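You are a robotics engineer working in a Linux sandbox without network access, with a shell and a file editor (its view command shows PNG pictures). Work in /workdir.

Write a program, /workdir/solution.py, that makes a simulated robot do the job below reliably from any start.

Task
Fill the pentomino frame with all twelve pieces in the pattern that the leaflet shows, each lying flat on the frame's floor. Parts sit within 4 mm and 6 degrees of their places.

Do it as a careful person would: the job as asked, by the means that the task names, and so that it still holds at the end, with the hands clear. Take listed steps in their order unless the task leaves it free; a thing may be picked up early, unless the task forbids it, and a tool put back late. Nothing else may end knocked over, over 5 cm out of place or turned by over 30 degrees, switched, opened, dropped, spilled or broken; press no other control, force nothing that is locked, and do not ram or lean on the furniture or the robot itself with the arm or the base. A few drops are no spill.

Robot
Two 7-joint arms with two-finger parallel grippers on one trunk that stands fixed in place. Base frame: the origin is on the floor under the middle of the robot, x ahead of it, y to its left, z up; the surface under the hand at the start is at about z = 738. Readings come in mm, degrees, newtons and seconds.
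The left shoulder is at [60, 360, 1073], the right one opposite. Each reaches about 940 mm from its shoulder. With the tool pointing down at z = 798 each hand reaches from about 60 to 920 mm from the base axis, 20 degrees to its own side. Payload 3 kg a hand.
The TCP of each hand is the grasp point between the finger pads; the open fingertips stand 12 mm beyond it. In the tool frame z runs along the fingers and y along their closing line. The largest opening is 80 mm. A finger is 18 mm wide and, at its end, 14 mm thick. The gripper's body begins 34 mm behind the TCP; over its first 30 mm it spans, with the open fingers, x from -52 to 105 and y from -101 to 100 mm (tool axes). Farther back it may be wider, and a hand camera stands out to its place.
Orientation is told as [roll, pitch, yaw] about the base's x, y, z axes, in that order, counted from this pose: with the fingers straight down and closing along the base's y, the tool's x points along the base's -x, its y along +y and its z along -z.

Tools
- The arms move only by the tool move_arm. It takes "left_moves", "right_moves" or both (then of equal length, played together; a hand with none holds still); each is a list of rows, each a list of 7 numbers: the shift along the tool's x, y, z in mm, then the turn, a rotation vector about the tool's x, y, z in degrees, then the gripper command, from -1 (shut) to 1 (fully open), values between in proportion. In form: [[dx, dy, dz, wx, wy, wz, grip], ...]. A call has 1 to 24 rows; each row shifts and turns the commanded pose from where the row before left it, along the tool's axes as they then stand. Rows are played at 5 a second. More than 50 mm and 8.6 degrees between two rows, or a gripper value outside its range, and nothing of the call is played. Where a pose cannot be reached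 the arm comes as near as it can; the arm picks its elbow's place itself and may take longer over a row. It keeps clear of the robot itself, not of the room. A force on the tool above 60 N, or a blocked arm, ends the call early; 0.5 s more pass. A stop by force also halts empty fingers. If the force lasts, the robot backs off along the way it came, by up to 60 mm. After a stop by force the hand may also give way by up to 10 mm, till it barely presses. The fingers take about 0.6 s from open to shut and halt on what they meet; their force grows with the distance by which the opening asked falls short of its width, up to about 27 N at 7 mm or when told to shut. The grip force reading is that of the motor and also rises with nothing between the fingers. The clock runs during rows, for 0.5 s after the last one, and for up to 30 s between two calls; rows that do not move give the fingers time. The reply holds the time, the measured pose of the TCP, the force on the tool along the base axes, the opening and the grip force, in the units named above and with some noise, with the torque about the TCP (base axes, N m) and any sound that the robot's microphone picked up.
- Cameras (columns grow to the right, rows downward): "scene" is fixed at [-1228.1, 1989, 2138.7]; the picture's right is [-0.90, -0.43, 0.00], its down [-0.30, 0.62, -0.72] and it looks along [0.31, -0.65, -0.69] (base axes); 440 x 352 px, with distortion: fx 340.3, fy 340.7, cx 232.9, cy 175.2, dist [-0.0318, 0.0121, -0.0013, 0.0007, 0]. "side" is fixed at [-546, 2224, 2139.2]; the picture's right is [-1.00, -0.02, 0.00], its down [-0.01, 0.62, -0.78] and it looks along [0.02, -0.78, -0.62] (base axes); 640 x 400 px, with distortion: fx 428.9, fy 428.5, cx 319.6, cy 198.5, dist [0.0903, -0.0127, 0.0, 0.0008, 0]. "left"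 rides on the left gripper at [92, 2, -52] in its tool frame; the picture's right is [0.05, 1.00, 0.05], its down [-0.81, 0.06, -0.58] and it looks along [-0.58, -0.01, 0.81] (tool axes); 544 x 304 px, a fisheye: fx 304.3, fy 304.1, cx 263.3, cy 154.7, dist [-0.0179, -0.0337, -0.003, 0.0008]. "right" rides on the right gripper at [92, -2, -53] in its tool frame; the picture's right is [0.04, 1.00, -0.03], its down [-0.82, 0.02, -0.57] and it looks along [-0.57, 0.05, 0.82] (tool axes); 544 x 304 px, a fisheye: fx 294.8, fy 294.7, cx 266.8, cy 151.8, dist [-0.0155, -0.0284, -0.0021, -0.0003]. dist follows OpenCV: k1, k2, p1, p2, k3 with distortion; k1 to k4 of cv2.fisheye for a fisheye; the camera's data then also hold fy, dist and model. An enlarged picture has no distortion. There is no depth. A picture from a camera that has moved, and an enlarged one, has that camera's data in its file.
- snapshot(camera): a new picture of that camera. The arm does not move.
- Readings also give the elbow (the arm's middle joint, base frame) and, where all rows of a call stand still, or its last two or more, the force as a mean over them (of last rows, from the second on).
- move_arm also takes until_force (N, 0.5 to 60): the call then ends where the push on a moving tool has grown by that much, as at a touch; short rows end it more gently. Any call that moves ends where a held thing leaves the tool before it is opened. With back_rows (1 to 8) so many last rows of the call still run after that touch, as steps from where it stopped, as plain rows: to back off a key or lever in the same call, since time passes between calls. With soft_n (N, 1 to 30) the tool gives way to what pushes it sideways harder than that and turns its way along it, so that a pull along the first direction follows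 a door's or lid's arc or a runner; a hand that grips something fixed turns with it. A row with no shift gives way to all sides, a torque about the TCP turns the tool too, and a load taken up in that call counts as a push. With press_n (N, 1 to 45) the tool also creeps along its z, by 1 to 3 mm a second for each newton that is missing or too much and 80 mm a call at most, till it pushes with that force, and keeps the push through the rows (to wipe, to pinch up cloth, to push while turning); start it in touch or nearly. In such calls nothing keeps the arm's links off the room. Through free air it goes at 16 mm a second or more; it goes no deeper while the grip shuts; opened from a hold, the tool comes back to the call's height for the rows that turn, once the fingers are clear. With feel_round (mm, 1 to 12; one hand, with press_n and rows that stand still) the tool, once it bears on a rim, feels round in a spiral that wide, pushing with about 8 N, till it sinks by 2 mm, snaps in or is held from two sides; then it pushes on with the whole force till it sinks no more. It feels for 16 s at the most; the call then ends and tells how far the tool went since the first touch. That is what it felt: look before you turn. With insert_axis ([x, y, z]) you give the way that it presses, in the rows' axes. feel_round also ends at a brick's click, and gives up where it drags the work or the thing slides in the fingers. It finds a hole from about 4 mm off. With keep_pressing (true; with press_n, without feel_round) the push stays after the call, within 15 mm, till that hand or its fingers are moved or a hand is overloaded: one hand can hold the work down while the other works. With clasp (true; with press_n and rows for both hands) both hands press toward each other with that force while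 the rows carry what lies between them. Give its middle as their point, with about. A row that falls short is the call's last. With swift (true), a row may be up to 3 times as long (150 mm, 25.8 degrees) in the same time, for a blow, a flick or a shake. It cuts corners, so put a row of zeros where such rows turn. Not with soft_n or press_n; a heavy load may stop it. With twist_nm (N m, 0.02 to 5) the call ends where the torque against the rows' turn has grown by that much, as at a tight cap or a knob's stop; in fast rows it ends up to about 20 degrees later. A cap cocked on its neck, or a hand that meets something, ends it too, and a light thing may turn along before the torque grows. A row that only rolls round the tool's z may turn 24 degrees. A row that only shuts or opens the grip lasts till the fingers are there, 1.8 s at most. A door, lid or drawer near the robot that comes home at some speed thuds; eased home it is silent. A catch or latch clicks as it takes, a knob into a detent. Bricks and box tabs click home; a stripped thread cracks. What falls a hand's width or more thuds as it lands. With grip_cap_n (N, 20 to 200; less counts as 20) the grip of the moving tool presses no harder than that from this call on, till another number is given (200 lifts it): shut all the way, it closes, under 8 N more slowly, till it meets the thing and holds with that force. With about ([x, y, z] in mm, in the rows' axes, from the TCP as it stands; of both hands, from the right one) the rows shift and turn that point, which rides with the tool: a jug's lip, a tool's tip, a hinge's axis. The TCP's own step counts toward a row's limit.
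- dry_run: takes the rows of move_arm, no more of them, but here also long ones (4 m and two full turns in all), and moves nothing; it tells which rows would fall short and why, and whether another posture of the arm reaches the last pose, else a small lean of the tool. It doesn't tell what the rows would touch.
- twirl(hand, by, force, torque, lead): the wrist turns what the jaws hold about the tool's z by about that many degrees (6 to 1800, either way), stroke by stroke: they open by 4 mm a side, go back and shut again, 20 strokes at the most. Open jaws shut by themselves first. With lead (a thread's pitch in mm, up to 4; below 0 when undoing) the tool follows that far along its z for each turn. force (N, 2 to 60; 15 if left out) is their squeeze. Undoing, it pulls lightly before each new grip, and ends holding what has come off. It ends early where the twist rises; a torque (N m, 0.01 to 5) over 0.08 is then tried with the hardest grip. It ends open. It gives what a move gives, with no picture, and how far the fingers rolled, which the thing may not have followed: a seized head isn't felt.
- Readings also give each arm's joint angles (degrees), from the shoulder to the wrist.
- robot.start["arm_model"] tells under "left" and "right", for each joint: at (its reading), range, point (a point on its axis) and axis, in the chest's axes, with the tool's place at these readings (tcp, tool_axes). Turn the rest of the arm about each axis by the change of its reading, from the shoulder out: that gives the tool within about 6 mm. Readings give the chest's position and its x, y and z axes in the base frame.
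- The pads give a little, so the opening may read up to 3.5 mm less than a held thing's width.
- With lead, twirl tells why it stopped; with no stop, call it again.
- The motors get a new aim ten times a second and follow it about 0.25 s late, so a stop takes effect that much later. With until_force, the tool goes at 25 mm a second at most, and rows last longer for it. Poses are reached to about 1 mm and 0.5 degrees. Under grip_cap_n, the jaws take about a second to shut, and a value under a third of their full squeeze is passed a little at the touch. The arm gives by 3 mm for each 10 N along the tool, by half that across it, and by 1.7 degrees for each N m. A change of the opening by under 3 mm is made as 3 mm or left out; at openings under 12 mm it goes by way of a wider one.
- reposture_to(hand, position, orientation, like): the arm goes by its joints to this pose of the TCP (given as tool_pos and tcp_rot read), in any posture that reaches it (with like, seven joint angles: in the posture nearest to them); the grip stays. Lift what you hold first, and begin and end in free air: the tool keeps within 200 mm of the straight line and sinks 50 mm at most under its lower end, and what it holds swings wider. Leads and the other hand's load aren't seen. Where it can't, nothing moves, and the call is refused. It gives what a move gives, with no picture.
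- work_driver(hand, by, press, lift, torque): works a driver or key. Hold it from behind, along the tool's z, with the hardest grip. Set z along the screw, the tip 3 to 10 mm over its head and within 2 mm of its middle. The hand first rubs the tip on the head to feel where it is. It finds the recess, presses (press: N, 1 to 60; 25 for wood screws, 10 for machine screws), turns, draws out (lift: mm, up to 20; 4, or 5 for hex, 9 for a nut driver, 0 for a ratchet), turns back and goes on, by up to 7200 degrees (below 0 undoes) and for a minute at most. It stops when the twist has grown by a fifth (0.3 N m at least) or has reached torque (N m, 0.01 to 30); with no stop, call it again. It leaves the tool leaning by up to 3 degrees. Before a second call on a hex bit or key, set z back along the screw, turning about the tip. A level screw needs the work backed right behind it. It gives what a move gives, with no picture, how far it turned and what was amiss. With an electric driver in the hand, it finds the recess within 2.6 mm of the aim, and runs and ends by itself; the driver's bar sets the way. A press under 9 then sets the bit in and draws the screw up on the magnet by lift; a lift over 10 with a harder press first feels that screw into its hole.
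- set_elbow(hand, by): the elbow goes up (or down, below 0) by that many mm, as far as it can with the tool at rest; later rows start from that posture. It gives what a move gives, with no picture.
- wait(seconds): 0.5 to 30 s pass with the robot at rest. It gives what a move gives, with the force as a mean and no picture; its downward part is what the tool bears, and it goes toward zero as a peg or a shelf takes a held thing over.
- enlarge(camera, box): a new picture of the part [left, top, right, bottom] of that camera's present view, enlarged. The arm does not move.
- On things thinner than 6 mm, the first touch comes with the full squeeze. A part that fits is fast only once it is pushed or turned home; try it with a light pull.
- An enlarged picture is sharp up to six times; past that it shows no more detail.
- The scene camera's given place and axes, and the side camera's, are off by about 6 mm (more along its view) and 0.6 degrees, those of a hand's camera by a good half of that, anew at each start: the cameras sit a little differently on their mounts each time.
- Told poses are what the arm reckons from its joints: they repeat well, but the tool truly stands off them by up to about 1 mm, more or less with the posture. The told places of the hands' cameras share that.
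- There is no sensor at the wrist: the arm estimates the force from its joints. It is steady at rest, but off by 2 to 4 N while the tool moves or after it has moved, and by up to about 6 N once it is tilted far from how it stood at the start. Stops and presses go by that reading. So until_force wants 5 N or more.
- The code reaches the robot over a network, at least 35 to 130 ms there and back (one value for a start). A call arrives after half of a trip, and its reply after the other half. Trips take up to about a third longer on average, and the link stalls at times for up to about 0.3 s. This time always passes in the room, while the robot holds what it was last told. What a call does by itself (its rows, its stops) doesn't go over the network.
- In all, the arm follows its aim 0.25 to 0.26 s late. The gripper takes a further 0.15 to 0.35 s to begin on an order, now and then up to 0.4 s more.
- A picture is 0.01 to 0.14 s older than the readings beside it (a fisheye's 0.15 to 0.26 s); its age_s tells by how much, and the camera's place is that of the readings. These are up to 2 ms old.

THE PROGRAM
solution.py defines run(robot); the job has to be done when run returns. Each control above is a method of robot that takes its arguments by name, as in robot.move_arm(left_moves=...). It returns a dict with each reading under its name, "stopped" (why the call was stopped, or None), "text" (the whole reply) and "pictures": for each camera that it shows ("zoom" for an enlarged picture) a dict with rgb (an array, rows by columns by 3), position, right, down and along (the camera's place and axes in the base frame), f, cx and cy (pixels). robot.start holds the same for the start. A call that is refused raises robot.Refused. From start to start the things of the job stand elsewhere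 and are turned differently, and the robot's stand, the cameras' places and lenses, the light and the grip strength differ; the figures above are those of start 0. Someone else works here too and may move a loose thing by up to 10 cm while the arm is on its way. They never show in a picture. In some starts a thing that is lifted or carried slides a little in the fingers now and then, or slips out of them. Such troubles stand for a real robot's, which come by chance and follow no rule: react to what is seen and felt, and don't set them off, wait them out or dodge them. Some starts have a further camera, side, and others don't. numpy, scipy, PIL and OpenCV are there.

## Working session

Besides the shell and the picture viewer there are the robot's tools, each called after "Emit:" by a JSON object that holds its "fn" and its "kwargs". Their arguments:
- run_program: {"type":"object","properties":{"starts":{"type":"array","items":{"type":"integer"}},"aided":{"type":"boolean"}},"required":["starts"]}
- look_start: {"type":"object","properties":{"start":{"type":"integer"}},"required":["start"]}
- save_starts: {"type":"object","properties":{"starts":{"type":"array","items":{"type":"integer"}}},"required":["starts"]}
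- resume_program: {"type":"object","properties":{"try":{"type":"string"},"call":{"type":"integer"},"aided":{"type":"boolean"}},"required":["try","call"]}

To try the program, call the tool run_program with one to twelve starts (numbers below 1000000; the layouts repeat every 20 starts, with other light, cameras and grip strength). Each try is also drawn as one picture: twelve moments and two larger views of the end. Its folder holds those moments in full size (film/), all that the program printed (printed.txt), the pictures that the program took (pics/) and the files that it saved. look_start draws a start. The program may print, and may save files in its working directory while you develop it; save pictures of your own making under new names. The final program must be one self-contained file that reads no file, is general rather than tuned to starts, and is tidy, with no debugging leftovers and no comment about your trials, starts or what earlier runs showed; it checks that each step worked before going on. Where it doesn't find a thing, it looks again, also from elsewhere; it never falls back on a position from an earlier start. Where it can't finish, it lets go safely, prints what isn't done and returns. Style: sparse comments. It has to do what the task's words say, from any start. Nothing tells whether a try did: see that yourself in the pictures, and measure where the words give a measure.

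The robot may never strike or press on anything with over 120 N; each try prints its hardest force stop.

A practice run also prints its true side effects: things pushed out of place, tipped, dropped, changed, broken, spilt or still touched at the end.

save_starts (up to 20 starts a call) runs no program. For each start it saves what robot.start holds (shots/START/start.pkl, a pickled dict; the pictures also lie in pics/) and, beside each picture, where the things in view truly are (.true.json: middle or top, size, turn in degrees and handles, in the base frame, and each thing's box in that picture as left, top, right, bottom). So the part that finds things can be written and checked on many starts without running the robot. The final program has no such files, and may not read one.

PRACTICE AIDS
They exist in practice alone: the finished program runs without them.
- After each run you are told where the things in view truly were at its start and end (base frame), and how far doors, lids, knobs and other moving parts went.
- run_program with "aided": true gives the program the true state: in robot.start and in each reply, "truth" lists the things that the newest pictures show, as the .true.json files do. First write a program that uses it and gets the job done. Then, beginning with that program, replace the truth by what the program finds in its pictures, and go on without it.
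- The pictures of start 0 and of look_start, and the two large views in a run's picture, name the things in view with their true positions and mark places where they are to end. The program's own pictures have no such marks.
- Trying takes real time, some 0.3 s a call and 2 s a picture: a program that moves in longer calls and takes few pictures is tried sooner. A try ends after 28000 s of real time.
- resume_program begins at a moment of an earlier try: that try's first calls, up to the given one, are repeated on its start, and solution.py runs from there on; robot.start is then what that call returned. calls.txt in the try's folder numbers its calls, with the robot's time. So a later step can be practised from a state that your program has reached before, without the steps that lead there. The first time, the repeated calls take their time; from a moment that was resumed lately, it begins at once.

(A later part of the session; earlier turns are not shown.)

Emit:
{"fn": "run_program", "kwargs": {"starts": [2000,2001,2002,2003,2006,2007,2008,2009,2010,2014,2016,2019], "aided": true}}

```text
start 2000: the program ran to its end; ended at 136 s after 81 calls; force stops 0; side effects: none; picture: runs/012_start2000/film.png
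truly, at the start (base frame, mm): blue pentomino middle [711.0, 38.0, 761.0], turned -130.0 degrees; yellow pentomino middle [754.0, -308.0, 761.0], turned 47.0 degrees; green pentomino middle [570.0, -214.0, 761.0], turned -164.0 degrees; red pentomino middle [579.0, -363.0, 758.0], turned 27.0 degrees; cream pentomino middle [556.0, 451.0, 761.0], turned -30.0 degrees; purple pentomino middle [688.0, -126.0, 761.0], turned 52.0 degrees; black pentomino middle [752.0, 171.0, 761.0], turned -128.0 degrees; pink pentomino middle [793.0, -108.0, 761.0], turned 95.0 degrees; orange pentomino middle [472.0, 310.0, 761.0], turned -104.0 degrees; teal pentomino middle [670.0, 221.0, 761.0], turned 87.0 degrees; brown pentomino middle [786.0, 247.0, 761.0], turned 121.0 degrees; beige pentomino middle [542.0, 331.0, 761.0], turned -33.0 degrees; pentomino frame middle [591.0, 54.0, 762.0], turned -84.0 degrees; pentomino board middle [662.0, 61.0, 749.0], turned -84.0 degrees; orange t-shirt middle [579.0, 594.0, 786.0], its own corners (two of the hem, then the upper outer ends) [[522.0, 564.0, 744.0], [572.0, 607.0, 743.0], [680.0, 596.0, 743.0], [611.0, 542.0, 743.0]], the middle of its top edge [617.0, 586.0, 798.0], 15% lying open
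truly, at the end (base frame, mm): blue pentomino middle [711.0, 38.0, 761.0], turned -130.0 degrees; yellow pentomino middle [754.0, -308.0, 761.0], turned 47.0 degrees; green pentomino middle [570.0, -214.0, 761.0], turned -164.0 degrees; red pentomino middle [579.0, -363.0, 758.0], turned 27.0 degrees; cream pentomino middle [556.0, 451.0, 761.0], turned -30.0 degrees; purple pentomino middle [688.0, -126.0, 761.0], turned 52.0 degrees; black pentomino middle [752.0, 171.0, 761.0], turned -128.0 degrees; pink pentomino middle [793.0, -108.0, 761.0], turned 95.0 degrees; orange pentomino middle [472.0, 310.0, 761.0], turned -104.0 degrees; teal pentomino middle [670.0, 221.0, 761.0], turned 87.0 degrees; brown pentomino middle [786.0, 247.0, 761.0], turned 121.0 degrees; beige pentomino middle [542.0, 331.0, 761.0], turned -33.0 degrees; orange t-shirt middle [579.0, 594.0, 786.0], its own corners (two of the hem, then the upper outer ends) [[522.0, 564.0, 744.0], [572.0, 607.0, 743.0], [680.0, 596.0, 743.0], [611.0, 542.0, 743.0]], the middle of its top edge [617.0, 586.0, 798.0], 15% lying open; t-shirt box middle [586.0, 602.0, 767.0], turned -174.0 degrees; pentomino frame middle [591.0, 54.0, 762.0], turned -84.0 degrees; pentomino board middle [662.0, 61.0, 749.0], turned -84.0 degrees

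start 2001: the program ran to its end; ended at 145 s after 83 calls; force stops 0; side effects: none; picture: runs/012_start2001/film.png
truly, at the start (base frame, mm): blue pentomino middle [747.0, -341.0, 767.0], turned -27.0 degrees; yellow pentomino middle [639.0, 99.0, 767.0], turned -161.0 degrees; green pentomino middle [757.0, 107.0, 767.0], turned -43.0 degrees; red pentomino middle [568.0, -307.0, 767.0], turned -127.0 degrees; cream pentomino middle [653.0, -446.0, 767.0], turned 6.0 degrees; purple pentomino middle [825.0, -117.0, 767.0], turned -86.0 degrees; black pentomino middle [775.0, 0.0, 767.0], turned 2.0 degrees; pink pentomino middle [844.0, -416.0, 767.0], turned -105.0 degrees; orange pentomino middle [470.0, 146.0, 758.0], turned -114.0 degrees; teal pentomino middle [833.0, -300.0, 767.0], turned -173.0 degrees; brown pentomino middle [552.0, 92.0, 767.0], turned 91.0 degrees; beige pentomino middle [631.0, 229.0, 767.0], turned 75.0 degrees; pentomino frame middle [622.0, -125.0, 768.0], turned -82.0 degrees; pentomino board middle [693.0, -115.0, 755.0], turned -82.0 degrees; orange t-shirt middle [592.0, 416.0, 793.0], its own corners (two of the hem, then the upper outer ends) [[536.0, 383.0, 750.0], [584.0, 427.0, 749.0], [692.0, 419.0, 749.0], [631.0, 363.0, 749.0]], the middle of its top edge [626.0, 408.0, 805.0], 15% lying open
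truly, at the end (base frame, mm): blue pentomino middle [747.0, -341.0, 767.0], turned -27.0 degrees; yellow pentomino middle [639.0, 99.0, 767.0], turned -161.0 degrees; green pentomino middle [757.0, 107.0, 767.0], turned -43.0 degrees; red pentomino middle [568.0, -307.0, 767.0], turned -127.0 degrees; cream pentomino middle [653.0, -446.0, 767.0], turned 6.0 degrees; purple pentomino middle [825.0, -117.0, 767.0], turned -86.0 degrees; black pentomino middle [775.0, 0.0, 767.0], turned 2.0 degrees; pink pentomino middle [844.0, -416.0, 767.0], turned -105.0 degrees; orange pentomino middle [470.0, 146.0, 758.0], turned -114.0 degrees; teal pentomino middle [833.0, -300.0, 767.0], turned -173.0 degrees; brown pentomino middle [552.0, 92.0, 767.0], turned 91.0 degrees; beige pentomino middle [631.0, 229.0, 767.0], turned 75.0 degrees; pentomino frame middle [622.0, -125.0, 768.0], turned -82.0 degrees; pentomino board middle [693.0, -115.0, 755.0], turned -82.0 degrees

start 2002: the program ran to its end; ended at 150 s after 89 calls; force stops 0; side effects: none; picture: runs/012_start2002/film.png
truly, at the start (base frame, mm): blue pentomino middle [748.0, -181.0, 767.0], turned 109.0 degrees; yellow pentomino middle [792.0, -274.0, 767.0], turned 174.0 degrees; green pentomino middle [776.0, 273.0, 767.0], turned -135.0 degrees; red pentomino middle [499.0, -229.0, 754.0], turned 51.0 degrees; cream pentomino middle [607.0, -316.0, 767.0], turned -178.0 degrees; purple pentomino middle [703.0, 162.0, 767.0], turned -163.0 degrees; black pentomino middle [861.0, -41.0, 767.0], turned -168.0 degrees; pink pentomino middle [632.0, -457.0, 763.0], turned -178.0 degrees; orange pentomino middle [833.0, 126.0, 767.0], turned 68.0 degrees; teal pentomino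 middle [796.0, -46.0, 767.0], turned -179.0 degrees; brown pentomino middle [499.0, 42.0, 754.0], turned -148.0 degrees; beige pentomino middle [564.0, 115.0, 767.0], turned 110.0 degrees; pentomino frame middle [632.0, -40.0, 768.0], turned -97.0 degrees; pentomino board middle [703.0, -48.0, 755.0], turned -97.0 degrees
truly, at the end (base frame, mm): blue pentomino middle [748.0, -181.0, 767.0], turned 109.0 degrees; yellow pentomino middle [792.0, -274.0, 767.0], turned 174.0 degrees; green pentomino middle [776.0, 273.0, 767.0], turned -135.0 degrees; red pentomino middle [499.0, -229.0, 754.0], turned 51.0 degrees; cream pentomino middle [607.0, -316.0, 767.0], turned -178.0 degrees; purple pentomino middle [703.0, 162.0, 767.0], turned -163.0 degrees; black pentomino middle [861.0, -41.0, 767.0], turned -168.0 degrees; pink pentomino middle [632.0, -457.0, 763.0], turned -178.0 degrees; orange pentomino middle [833.0, 126.0, 767.0], turned 68.0 degrees; teal pentomino middle [796.0, -46.0, 767.0], turned -179.0 degrees; brown pentomino middle [499.0, 42.0, 754.0], turned -148.0 degrees; beige pentomino middle [564.0, 115.0, 767.0], turned 110.0 degrees; pentomino frame middle [632.0, -40.0, 768.0], turned -97.0 degrees; pentomino board middle [703.0, -48.0, 755.0], turned -97.0 degrees

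start 2003: the program ran to its end; ended at 147 s after 81 calls; force stops 0; side effects: none; picture: runs/012_start2003/film.png
truly, at the start (base frame, mm): blue pentomino middle [765.0, -268.0, 772.0], turned -7.0 degrees; yellow pentomino middle [647.0, -379.0, 772.0], turned -122.0 degrees; green pentomino middle [504.0, -506.0, 772.0], turned 169.0 degrees; red pentomino middle [807.0, -40.0, 772.0], turned 50.0 degrees; cream pentomino middle [574.0, -530.0, 772.0], turned 130.0 degrees; purple pentomino middle [789.0, -355.0, 772.0], turned -98.0 degrees; black pentomino middle [773.0, -129.0, 772.0], turned 77.0 degrees; pink pentomino middle [670.0, 39.0, 772.0], turned 141.0 degrees; orange pentomino middle [670.0, 206.0, 772.0], turned -75.0 degrees; teal pentomino middle [748.0, -527.0, 772.0], turned 179.0 degrees; brown pentomino middle [490.0, -67.0, 758.0], turned -146.0 degrees; beige pentomino middle [810.0, 102.0, 772.0], turned -89.0 degrees; pentomino frame middle [616.0, -157.0, 773.0], turned -98.0 degrees; pentomino board middle [689.0, -167.0, 759.0], turned -98.0 degrees
truly, at the end (base frame, mm): blue pentomino middle [765.0, -268.0, 772.0], turned -7.0 degrees; yellow pentomino middle [647.0, -379.0, 772.0], turned -122.0 degrees; green pentomino middle [504.0, -506.0, 772.0], turned 169.0 degrees; red pentomino middle [807.0, -40.0, 772.0], turned 50.0 degrees; cream pentomino middle [574.0, -530.0, 772.0], turned 130.0 degrees; purple pentomino middle [789.0, -355.0, 772.0], turned -98.0 degrees; black pentomino middle [773.0, -129.0, 772.0], turned 77.0 degrees; pink pentomino middle [670.0, 39.0, 772.0], turned 141.0 degrees; orange pentomino middle [670.0, 206.0, 772.0], turned -75.0 degrees; teal pentomino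 middle [748.0, -527.0, 772.0], turned 179.0 degrees; brown pentomino middle [490.0, -67.0, 758.0], turned -146.0 degrees; beige pentomino middle [810.0, 102.0, 772.0], turned -89.0 degrees; pentomino frame middle [616.0, -157.0, 773.0], turned -98.0 degrees; pentomino board middle [689.0, -167.0, 759.0], turned -98.0 degrees

start 2006: the program ran to its end; ended at 145 s after 82 calls; force stops 0; side effects: none; picture: runs/012_start2006/film.png
truly, at the start (base frame, mm): blue pentomino middle [775.0, -210.0, 771.0], turned -106.0 degrees; yellow pentomino middle [637.0, -357.0, 771.0], turned 158.0 degrees; green pentomino middle [709.0, 63.0, 771.0], turned 107.0 degrees; red pentomino middle [464.0, -353.0, 765.0], turned -23.0 degrees; cream pentomino middle [514.0, -496.0, 771.0], turned -4.0 degrees; purple pentomino middle [767.0, -492.0, 771.0], turned 43.0 degrees; black pentomino middle [755.0, -116.0, 771.0], turned -31.0 degrees; pink pentomino middle [789.0, 14.0, 771.0], turned -8.0 degrees; orange pentomino middle [798.0, 108.0, 771.0], turned -80.0 degrees; teal pentomino middle [755.0, -368.0, 771.0], turned -14.0 degrees; brown pentomino middle [682.0, 233.0, 771.0], turned -92.0 degrees; beige pentomino middle [590.0, 234.0, 771.0], turned -23.0 degrees; pentomino frame middle [605.0, -148.0, 772.0], turned -96.0 degrees; pentomino board middle [678.0, -155.0, 759.0], turned -96.0 degrees
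truly, at the end (base frame, mm): blue pentomino middle [775.0, -210.0, 771.0], turned -106.0 degrees; yellow pentomino middle [637.0, -357.0, 771.0], turned 158.0 degrees; green pentomino middle [709.0, 63.0, 771.0], turned 107.0 degrees; red pentomino middle [464.0, -353.0, 765.0], turned -23.0 degrees; cream pentomino middle [514.0, -496.0, 771.0], turned -4.0 degrees; purple pentomino middle [767.0, -492.0, 771.0], turned 43.0 degrees; black pentomino middle [755.0, -116.0, 771.0], turned -31.0 degrees; pink pentomino middle [789.0, 14.0, 771.0], turned -8.0 degrees; orange pentomino middle [798.0, 108.0, 771.0], turned -80.0 degrees; teal pentomino middle [755.0, -368.0, 771.0], turned -14.0 degrees; brown pentomino middle [682.0, 233.0, 771.0], turned -92.0 degrees; beige pentomino middle [590.0, 234.0, 771.0], turned -23.0 degrees; pentomino frame middle [605.0, -148.0, 772.0], turned -96.0 degrees; pentomino board middle [678.0, -155.0, 759.0], turned -96.0 degrees

start 2007: the program ran to its end; ended at 148 s after 84 calls; force stops 0; side effects: none; picture: runs/012_start2007/film.png
truly, at the start (base frame, mm): blue pentomino middle [564.0, 185.0, 766.0], turned 91.0 degrees; yellow pentomino middle [629.0, -143.0, 766.0], turned -76.0 degrees; green pentomino middle [764.0, 228.0, 766.0], turned -11.0 degrees; red pentomino middle [486.0, -279.0, 761.0], turned -43.0 degrees; cream pentomino middle [481.0, -146.0, 761.0], turned 28.0 degrees; purple pentomino middle [742.0, -230.0, 766.0], turned -37.0 degrees; black pentomino middle [790.0, 99.0, 766.0], turned 57.0 degrees; pink pentomino middle [738.0, -150.0, 766.0], turned -43.0 degrees; orange pentomino middle [721.0, 403.0, 766.0], turned 79.0 degrees; teal pentomino middle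 [645.0, 201.0, 766.0], turned 154.0 degrees; brown pentomino middle [448.0, 345.0, 759.0], turned 132.0 degrees; beige pentomino middle [709.0, -13.0, 766.0], turned 102.0 degrees; pentomino frame middle [589.0, 27.0, 767.0], turned -88.0 degrees; pentomino board middle [662.0, 30.0, 754.0], turned -88.0 degrees; pentomino leaflet middle [944.0, 40.0, 875.0], turned -88.0 degrees
truly, at the end (base frame, mm): blue pentomino middle [564.0, 185.0, 766.0], turned 91.0 degrees; yellow pentomino middle [629.0, -143.0, 766.0], turned -76.0 degrees; green pentomino middle [764.0, 228.0, 766.0], turned -11.0 degrees; red pentomino middle [486.0, -279.0, 761.0], turned -43.0 degrees; cream pentomino middle [481.0, -146.0, 761.0], turned 28.0 degrees; purple pentomino middle [742.0, -230.0, 766.0], turned -37.0 degrees; black pentomino middle [790.0, 99.0, 766.0], turned 57.0 degrees; pink pentomino middle [738.0, -150.0, 766.0], turned -43.0 degrees; orange pentomino middle [721.0, 403.0, 766.0], turned 79.0 degrees; teal pentomino middle [645.0, 201.0, 766.0], turned 154.0 degrees; brown pentomino middle [448.0, 345.0, 759.0], turned 132.0 degrees; beige pentomino middle [709.0, -13.0, 766.0], turned 102.0 degrees; pentomino frame middle [589.0, 27.0, 767.0], turned -88.0 degrees; pentomino board middle [662.0, 30.0, 754.0], turned -88.0 degrees

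start 2008: the program ran to its end; ended at 138 s after 81 calls; force stops 0; side effects: none; picture: runs/012_start2008/film.png
truly, at the start (base frame, mm): blue pentomino middle [519.0, 204.0, 766.0], turned -129.0 degrees; yellow pentomino middle [654.0, 73.0, 766.0], turned 87.0 degrees; green pentomino middle [610.0, -310.0, 766.0], turned 156.0 degrees; red pentomino middle [755.0, 111.0, 766.0], turned 108.0 degrees; cream pentomino middle [686.0, -470.0, 766.0], turned -37.0 degrees; purple pentomino middle [821.0, -390.0, 766.0], turned 57.0 degrees; black pentomino middle [739.0, -46.0, 766.0], turned -6.0 degrees; pink pentomino middle [683.0, -251.0, 766.0], turned -143.0 degrees; orange pentomino middle [575.0, 287.0, 766.0], turned -34.0 degrees; teal pentomino middle [750.0, -173.0, 766.0], turned -89.0 degrees; brown pentomino middle [514.0, 112.0, 766.0], turned 163.0 degrees; beige pentomino middle [816.0, -106.0, 766.0], turned 158.0 degrees; pentomino frame middle [626.0, -90.0, 767.0], turned -86.0 degrees; orange t-shirt middle [628.0, 451.0, 792.0], its own corners (two of the hem, then the upper outer ends) [[570.0, 422.0, 748.0], [621.0, 463.0, 748.0], [729.0, 449.0, 748.0], [661.0, 399.0, 747.0]], the middle of its top edge [662.0, 441.0, 805.0], 15% lying open; pentomino board middle [698.0, -85.0, 754.0], turned -86.0 degrees; t-shirt box middle [636.0, 457.0, 771.0], turned -176.0 degrees
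truly, at the end (base frame, mm): blue pentomino middle [519.0, 204.0, 766.0], turned -129.0 degrees; yellow pentomino middle [654.0, 73.0, 766.0], turned 87.0 degrees; green pentomino middle [610.0, -310.0, 766.0], turned 156.0 degrees; red pentomino middle [755.0, 111.0, 766.0], turned 108.0 degrees; cream pentomino middle [686.0, -470.0, 766.0], turned -37.0 degrees; purple pentomino middle [821.0, -390.0, 766.0], turned 57.0 degrees; black pentomino middle [739.0, -46.0, 766.0], turned -6.0 degrees; pink pentomino middle [683.0, -251.0, 766.0], turned -143.0 degrees; orange pentomino middle [575.0, 287.0, 766.0], turned -34.0 degrees; teal pentomino middle [750.0, -173.0, 766.0], turned -89.0 degrees; brown pentomino middle [514.0, 112.0, 766.0], turned 163.0 degrees; beige pentomino middle [816.0, -106.0, 766.0], turned 158.0 degrees; pentomino frame middle [626.0, -90.0, 767.0], turned -86.0 degrees; pentomino board middle [698.0, -85.0, 754.0], turned -86.0 degrees

start 2009: the program ran to its end; ended at 144 s after 86 calls; force stops 1, the hardest at 60 N; side effects: none; picture: runs/012_start2009/film.png
truly, at the start (base frame, mm): blue pentomino middle [741.0, 262.0, 756.0], turned -38.0 degrees; yellow pentomino middle [648.0, -445.0, 756.0], turned -68.0 degrees; green pentomino middle [489.0, -506.0, 756.0], turned 175.0 degrees; red pentomino middle [819.0, 237.0, 756.0], turned -60.0 degrees; cream pentomino middle [742.0, 53.0, 756.0], turned 15.0 degrees; purple pentomino middle [824.0, -17.0, 756.0], turned 135.0 degrees; black pentomino middle [755.0, -122.0, 756.0], turned -4.0 degrees; pink pentomino middle [654.0, -335.0, 756.0], turned 178.0 degrees; orange pentomino middle [541.0, 65.0, 742.0], turned 60.0 degrees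; teal pentomino middle [822.0, -161.0, 756.0], turned 11.0 degrees; brown pentomino middle [572.0, -296.0, 756.0], turned 51.0 degrees; beige pentomino middle [722.0, -263.0, 756.0], turned 141.0 degrees; orange t-shirt middle [750.0, 400.0, 781.0], its own corners (two of the hem, then the upper outer ends) [[688.0, 385.0, 739.0], [747.0, 414.0, 738.0], [849.0, 377.0, 738.0], [768.0, 341.0, 738.0]], the middle of its top edge [783.0, 381.0, 795.0], 15% lying open; t-shirt box middle [760.0, 406.0, 764.0], turned 172.0 degrees; pentomino frame middle [629.0, -126.0, 757.0], turned -98.0 degrees; pentomino board middle [702.0, -137.0, 744.0], turned -98.0 degrees
truly, at the end (base frame, mm): blue pentomino middle [741.0, 262.0, 756.0], turned -38.0 degrees; yellow pentomino middle [648.0, -445.0, 756.0], turned -68.0 degrees; green pentomino middle [489.0, -506.0, 756.0], turned 175.0 degrees; red pentomino middle [819.0, 237.0, 756.0], turned -60.0 degrees; cream pentomino middle [742.0, 53.0, 756.0], turned 15.0 degrees; purple pentomino middle [824.0, -17.0, 756.0], turned 135.0 degrees; black pentomino middle [755.0, -122.0, 756.0], turned -4.0 degrees; pink pentomino middle [654.0, -335.0, 756.0], turned 178.0 degrees; orange pentomino middle [541.0, 65.0, 742.0], turned 60.0 degrees; teal pentomino middle [823.0, -161.0, 756.0], turned 11.0 degrees; brown pentomino middle [572.0, -296.0, 756.0], turned 51.0 degrees; beige pentomino middle [722.0, -263.0, 756.0], turned 141.0 degrees; pentomino board middle [702.0, -137.0, 744.0], turned -98.0 degrees; pentomino frame middle [629.0, -126.0, 757.0], turned -98.0 degrees; pentomino leaflet middle [981.0, -178.0, 865.0], turned -98.0 degrees; orange t-shirt middle [750.0, 400.0, 781.0], its own corners (two of the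 hem, then the upper outer ends) [[688.0, 385.0, 739.0], [747.0, 414.0, 738.0], [849.0, 377.0, 738.0], [768.0, 341.0, 738.0]], the middle of its top edge [783.0, 381.0, 795.0], 15% lying open

start 2010: the program ran to its end; ended at 133 s after 80 calls; force stops 0; side effects: none; picture: runs/012_start2010/film.png
truly, at the start (base frame, mm): blue pentomino middle [478.0, 158.0, 749.0], turned 128.0 degrees; yellow pentomino middle [715.0, -241.0, 755.0], turned 111.0 degrees; green pentomino middle [787.0, 290.0, 755.0], turned -57.0 degrees; red pentomino middle [550.0, -274.0, 755.0], turned -47.0 degrees; cream pentomino middle [528.0, -97.0, 755.0], turned 110.0 degrees; purple pentomino middle [705.0, -71.0, 755.0], turned -147.0 degrees; black pentomino middle [743.0, 156.0, 755.0], turned 128.0 degrees; pink pentomino middle [830.0, -104.0, 755.0], turned -164.0 degrees; orange pentomino middle [725.0, 470.0, 755.0], turned -108.0 degrees; teal pentomino middle [636.0, 294.0, 755.0], turned -173.0 degrees; brown pentomino middle [477.0, 448.0, 755.0], turned 176.0 degrees; beige pentomino middle [778.0, 61.0, 755.0], turned 118.0 degrees; pentomino frame middle [604.0, 106.0, 756.0], turned -85.0 degrees; orange t-shirt middle [601.0, 648.0, 780.0], its own corners (two of the hem, then the upper outer ends) [[543.0, 617.0, 737.0], [594.0, 659.0, 737.0], [701.0, 647.0, 736.0], [634.0, 592.0, 736.0]], the middle of its top edge [634.0, 639.0, 791.0], 15% lying open; t-shirt box middle [608.0, 654.0, 762.0], turned -175.0 degrees; pentomino board middle [678.0, 113.0, 743.0], turned -85.0 degrees
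truly, at the end (base frame, mm): blue pentomino middle [478.0, 158.0, 749.0], turned 128.0 degrees; yellow pentomino middle [715.0, -241.0, 755.0], turned 111.0 degrees; green pentomino middle [787.0, 290.0, 755.0], turned -57.0 degrees; red pentomino middle [550.0, -274.0, 755.0], turned -47.0 degrees; cream pentomino middle [528.0, -97.0, 755.0], turned 110.0 degrees; purple pentomino middle [705.0, -71.0, 755.0], turned -147.0 degrees; black pentomino middle [743.0, 156.0, 755.0], turned 128.0 degrees; pink pentomino middle [830.0, -104.0, 755.0], turned -164.0 degrees; orange pentomino middle [725.0, 470.0, 755.0], turned -108.0 degrees; teal pentomino middle [636.0, 294.0, 755.0], turned -173.0 degrees; brown pentomino middle [477.0, 448.0, 755.0], turned 176.0 degrees; beige pentomino middle [778.0, 61.0, 755.0], turned 118.0 degrees; pentomino frame middle [604.0, 106.0, 756.0], turned -85.0 degrees; pentomino board middle [678.0, 113.0, 743.0], turned -85.0 degrees

start 2014: the program ran to its end; ended at 146 s after 86 calls; force stops 0; side effects: none; picture: runs/012_start2014/film.png
truly, at the start (base frame, mm): blue pentomino middle [567.0, 233.0, 765.0], turned 107.0 degrees; yellow pentomino middle [645.0, -297.0, 770.0], turned 159.0 degrees; green pentomino middle [836.0, 47.0, 770.0], turned 51.0 degrees; red pentomino middle [479.0, -330.0, 756.0], turned -145.0 degrees; cream pentomino middle [771.0, 261.0, 770.0], turned -33.0 degrees; purple pentomino middle [788.0, -320.0, 770.0], turned 19.0 degrees; black pentomino middle [787.0, -85.0, 770.0], turned 81.0 degrees; pink pentomino middle [707.0, -447.0, 770.0], turned -80.0 degrees; orange pentomino middle [568.0, -427.0, 770.0], turned -170.0 degrees; teal pentomino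 middle [708.0, 61.0, 770.0], turned 5.0 degrees; brown pentomino middle [671.0, 286.0, 770.0], turned -83.0 degrees; beige pentomino middle [814.0, -150.0, 770.0], turned -35.0 degrees; orange t-shirt middle [763.0, 438.0, 794.0], its own corners (two of the hem, then the upper outer ends) [[699.0, 425.0, 752.0], [758.0, 454.0, 752.0], [860.0, 418.0, 752.0], [778.0, 382.0, 752.0]], the middle of its top edge [793.0, 421.0, 805.0], 15% lying open; t-shirt box middle [771.0, 446.0, 778.0], turned 172.0 degrees; pentomino frame middle [642.0, -86.0, 771.0], turned -98.0 degrees; pentomino board middle [716.0, -97.0, 758.0], turned -98.0 degrees
truly, at the end (base frame, mm): blue pentomino middle [567.0, 233.0, 765.0], turned 107.0 degrees; yellow pentomino middle [650.0, -351.0, 770.0], turned 158.0 degrees; green pentomino middle [836.0, 47.0, 770.0], turned 51.0 degrees; red pentomino middle [479.0, -330.0, 756.0], turned -145.0 degrees; cream pentomino middle [771.0, 261.0, 770.0], turned -33.0 degrees; purple pentomino middle [788.0, -320.0, 770.0], turned 19.0 degrees; black pentomino middle [787.0, -85.0, 770.0], turned 81.0 degrees; pink pentomino middle [707.0, -447.0, 770.0], turned -80.0 degrees; orange pentomino middle [568.0, -427.0, 770.0], turned -170.0 degrees; teal pentomino middle [708.0, 61.0, 770.0], turned 5.0 degrees; brown pentomino middle [671.0, 286.0, 770.0], turned -83.0 degrees; beige pentomino middle [814.0, -150.0, 770.0], turned -35.0 degrees; orange t-shirt middle [763.0, 438.0, 794.0], its own corners (two of the hem, then the upper outer ends) [[699.0, 425.0, 752.0], [758.0, 454.0, 752.0], [860.0, 418.0, 752.0], [778.0, 382.0, 752.0]], the middle of its top edge [793.0, 421.0, 805.0], 15% lying open; t-shirt box middle [771.0, 446.0,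 778.0], turned 172.0 degrees; pentomino board middle [716.0, -97.0, 758.0], turned -98.0 degrees; pentomino frame middle [642.0, -86.0, 771.0], turned -98.0 degrees

start 2016: the program ran to its end; ended at 159 s after 86 calls; force stops 0; side effects: none; picture: runs/012_start2016/film.png
truly, at the start (base frame, mm): blue pentomino middle [561.0, 186.0, 757.0], turned 126.0 degrees; yellow pentomino middle [691.0, -345.0, 757.0], turned -117.0 degrees; green pentomino middle [653.0, 408.0, 757.0], turned 73.0 degrees; red pentomino middle [502.0, -274.0, 743.0], turned 180.0 degrees; cream pentomino middle [626.0, -207.0, 757.0], turned 107.0 degrees; purple pentomino middle [827.0, 7.0, 757.0], turned 42.0 degrees; black pentomino middle [796.0, 136.0, 757.0], turned 171.0 degrees; pink pentomino middle [689.0, 224.0, 757.0], turned 106.0 degrees; orange pentomino middle [806.0, 243.0, 757.0], turned -154.0 degrees; teal pentomino middle [838.0, -191.0, 757.0], turned -42.0 degrees; brown pentomino middle [709.0, 322.0, 757.0], turned -60.0 degrees; beige pentomino middle [768.0, -75.0, 757.0], turned 28.0 degrees; pentomino frame middle [640.0, 22.0, 758.0], turned -92.0 degrees; pentomino board middle [715.0, 20.0, 744.0], turned -92.0 degrees
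truly, at the end (base frame, mm): blue pentomino middle [561.0, 186.0, 757.0], turned 126.0 degrees; yellow pentomino middle [691.0, -345.0, 757.0], turned -117.0 degrees; green pentomino middle [653.0, 408.0, 757.0], turned 73.0 degrees; red pentomino middle [502.0, -274.0, 743.0], turned 180.0 degrees; cream pentomino middle [626.0, -207.0, 757.0], turned 107.0 degrees; purple pentomino middle [827.0, 7.0, 757.0], turned 42.0 degrees; black pentomino middle [796.0, 136.0, 757.0], turned 171.0 degrees; pink pentomino middle [689.0, 224.0, 757.0], turned 106.0 degrees; orange pentomino middle [806.0, 243.0, 757.0], turned -154.0 degrees; teal pentomino middle [838.0, -191.0, 757.0], turned -42.0 degrees; brown pentomino middle [709.0, 322.0, 757.0], turned -60.0 degrees; beige pentomino middle [768.0, -75.0, 757.0], turned 28.0 degrees; pentomino frame middle [640.0, 22.0, 758.0], turned -92.0 degrees; pentomino board middle [715.0, 20.0, 744.0], turned -92.0 degrees; pentomino leaflet middle [997.0, -6.0, 866.0], turned -92.0 degrees

start 2019: the program ran to its end; ended at 130 s after 79 calls; force stops 0; side effects: none; picture: runs/012_start2019/film.png
truly, at the start (base frame, mm): blue pentomino middle [560.0, 371.0, 760.0], turned -3.0 degrees; yellow pentomino middle [765.0, -336.0, 767.0], turned -18.0 degrees; green pentomino middle [654.0, -230.0, 767.0], turned -41.0 degrees; red pentomino middle [566.0, -343.0, 767.0], turned -121.0 degrees; cream pentomino middle [783.0, 352.0, 767.0], turned 158.0 degrees; purple pentomino middle [825.0, -144.0, 767.0], turned -91.0 degrees; black pentomino middle [823.0, 91.0, 767.0], turned 24.0 degrees; pink pentomino middle [718.0, 232.0, 767.0], turned 52.0 degrees; orange pentomino middle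 [832.0, 187.0, 767.0], turned -119.0 degrees; teal pentomino middle [711.0, -111.0, 767.0], turned 158.0 degrees; brown pentomino middle [541.0, 236.0, 761.0], turned 159.0 degrees; beige pentomino middle [763.0, 4.0, 767.0], turned 153.0 degrees; pentomino frame middle [648.0, 41.0, 768.0], turned -93.0 degrees; pentomino board middle [718.0, 37.0, 755.0], turned -93.0 degrees
truly, at the end (base frame, mm): blue pentomino middle [560.0, 371.0, 760.0], turned -3.0 degrees; yellow pentomino middle [765.0, -336.0, 767.0], turned -18.0 degrees; green pentomino middle [654.0, -230.0, 767.0], turned -41.0 degrees; red pentomino middle [566.0, -343.0, 767.0], turned -121.0 degrees; cream pentomino middle [783.0, 352.0, 767.0], turned 158.0 degrees; purple pentomino middle [825.0, -144.0, 767.0], turned -91.0 degrees; black pentomino middle [823.0, 91.0, 767.0], turned 24.0 degrees; pink pentomino middle [718.0, 232.0, 767.0], turned 52.0 degrees; orange pentomino middle [832.0, 187.0, 767.0], turned -119.0 degrees; teal pentomino middle [711.0, -111.0, 767.0], turned 158.0 degrees; brown pentomino middle [541.0, 236.0, 761.0], turned 159.0 degrees; beige pentomino middle [763.0, 4.0, 767.0], turned 153.0 degrees; orange t-shirt middle [719.0, 577.0, 793.0], its own corners (two of the hem, then the upper outer ends) [[658.0, 556.0, 750.0], [714.0, 589.0, 750.0], [818.0, 562.0, 749.0], [740.0, 521.0, 749.0]], the middle of its top edge [758.0, 563.0, 799.0], 15% lying open; t-shirt box middle [727.0, 582.0, 776.0], turned 177.0 degrees; pentomino board middle [718.0, 37.0, 755.0], turned -93.0 degrees; pentomino frame middle [648.0, 41.0, 768.0], turned -93.0 degrees
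```

```bash
cd /workdir && grep -h " size \|!!\|strays\|limit\|leant" runs/012*/log.txt | cut -c1-200; grep -B4 -A1 "limit" runs/012_start2009/log.txt | cut -c1-120; grep -h " calib" runs/012*/log.txt | awk '{print $4}' | sort -n | head -5 | tr '\n' ' '
```

```text
32 size 19.10 [591.27 54.22 752.18] -84.28 [0.06 -0.04]
30 size 19.19 [621.51 -125.04 757.68] -82.85 [0.10 -0.10]
32 size 19.12 [631.68 -39.96 757.42] -96.35 [-0.09 0.11]
31 size 19.70 [615.47 -156.76 762.04] -97.74 [-0.06 0.04]
31 size 19.47 [604.82 -147.51 761.46] -95.91 [-0.05 0.05]
31 size 19.63 [588.38 27.36 756.37] -88.05 [0.06 -0.04]
32 size 19.21 [626.20 -89.66 756.43] -85.60 [-0.55 0.95]
31    > stopped in row 13 (right hand): the force on the tool passed its limit at 60 N (the readings are from after the stop); the commanded pose is now the measured one
32 size 19.60 [629.48 -125.72 746.87] -98.63 [0.27 -0.23]
31 size 19.70 [604.29 106.75 745.50] -84.55 [0.08 -0.12]
33 size 19.90 [642.07 -85.61 760.78] -98.10 [-0.32 0.38]
33 size 19.81 [639.72 21.86 747.06] -91.38 [0.15 -0.15]
32 size 18.70 [647.51 40.97 757.67] -92.77 [-0.19 0.21]
23 calib right 0.98 225.00
25 elbow right [270.00 -341.80 1323.00] [261.00 -320.10 1327.00] -35.33 [-26.60 3.29 -0.15 0.15 -0.02 -176.52]
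27 calib right 0.97 225.00
29 calib right 0.97 222.25
31    > stopped in row 13 (right hand): the force on the tool passed its limit at 60 N (the readings are from after the 
31 touch -0.48
0.89 0.91 0.91 0.91 0.91 
```

```bash
cd /workdir && wc -l src/*.py && ls dev runs
```

```text
   76 src/a_geom.py
  126 src/b_model.py
  136 src/c_vision.py
  100 src/d_find.py
  104 src/e_leaflet.py
  178 src/f_pieces.py
  235 src/g_arm.py
  107 src/h_grasp.py
  337 src/i_scene.py
  171 src/j_plan.py
  320 src/k_job.py
   44 src/z_dev.py
 1934 total
dev:
a.txt
b.txt
cal.pkl
e1.py
e2.py
e3.py
e4.py
e5.py
e6.py
ed.py
elb.py
f1.py
f2.py
f3.py
f4.py
f5.py
insp.pkl
job_010_start18.pkl
job_010_start2.pkl
kin.py
lib.py
m.py
o.png
o1.png
p1.txt
p2.txt
pic.py
plan.py
probe_survey.py
rd.py
replay.py
res.py
sim.py
slim.py
sol.py
t.py
t1.py
t2.py
t3.py
t4.py
t5.py
t6.py
truth.py

runs:
002_start0
002_start1
003_start112
003_start2
003_start23
003_start47
005_start0
006_start0
007_start101
007_start202
007_start304
007_start407
007_start512
007_start614
007_start717
007_start819
008_start0
009_start0
009_start13
009_start2
010_start12
010_start13
010_start17
010_start18
010_start2
010_start4
011_start1001
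011_start1002
011_start1003
011_start1005
011_start1009
011_start1011
011_start1015
011_start1017
012_start2000
012_start2001
012_start2002
012_start2003
012_start2006
012_start2007
012_start2008
012_start2009
012_start2010
012_start2014
012_start2016
012_start2019
```

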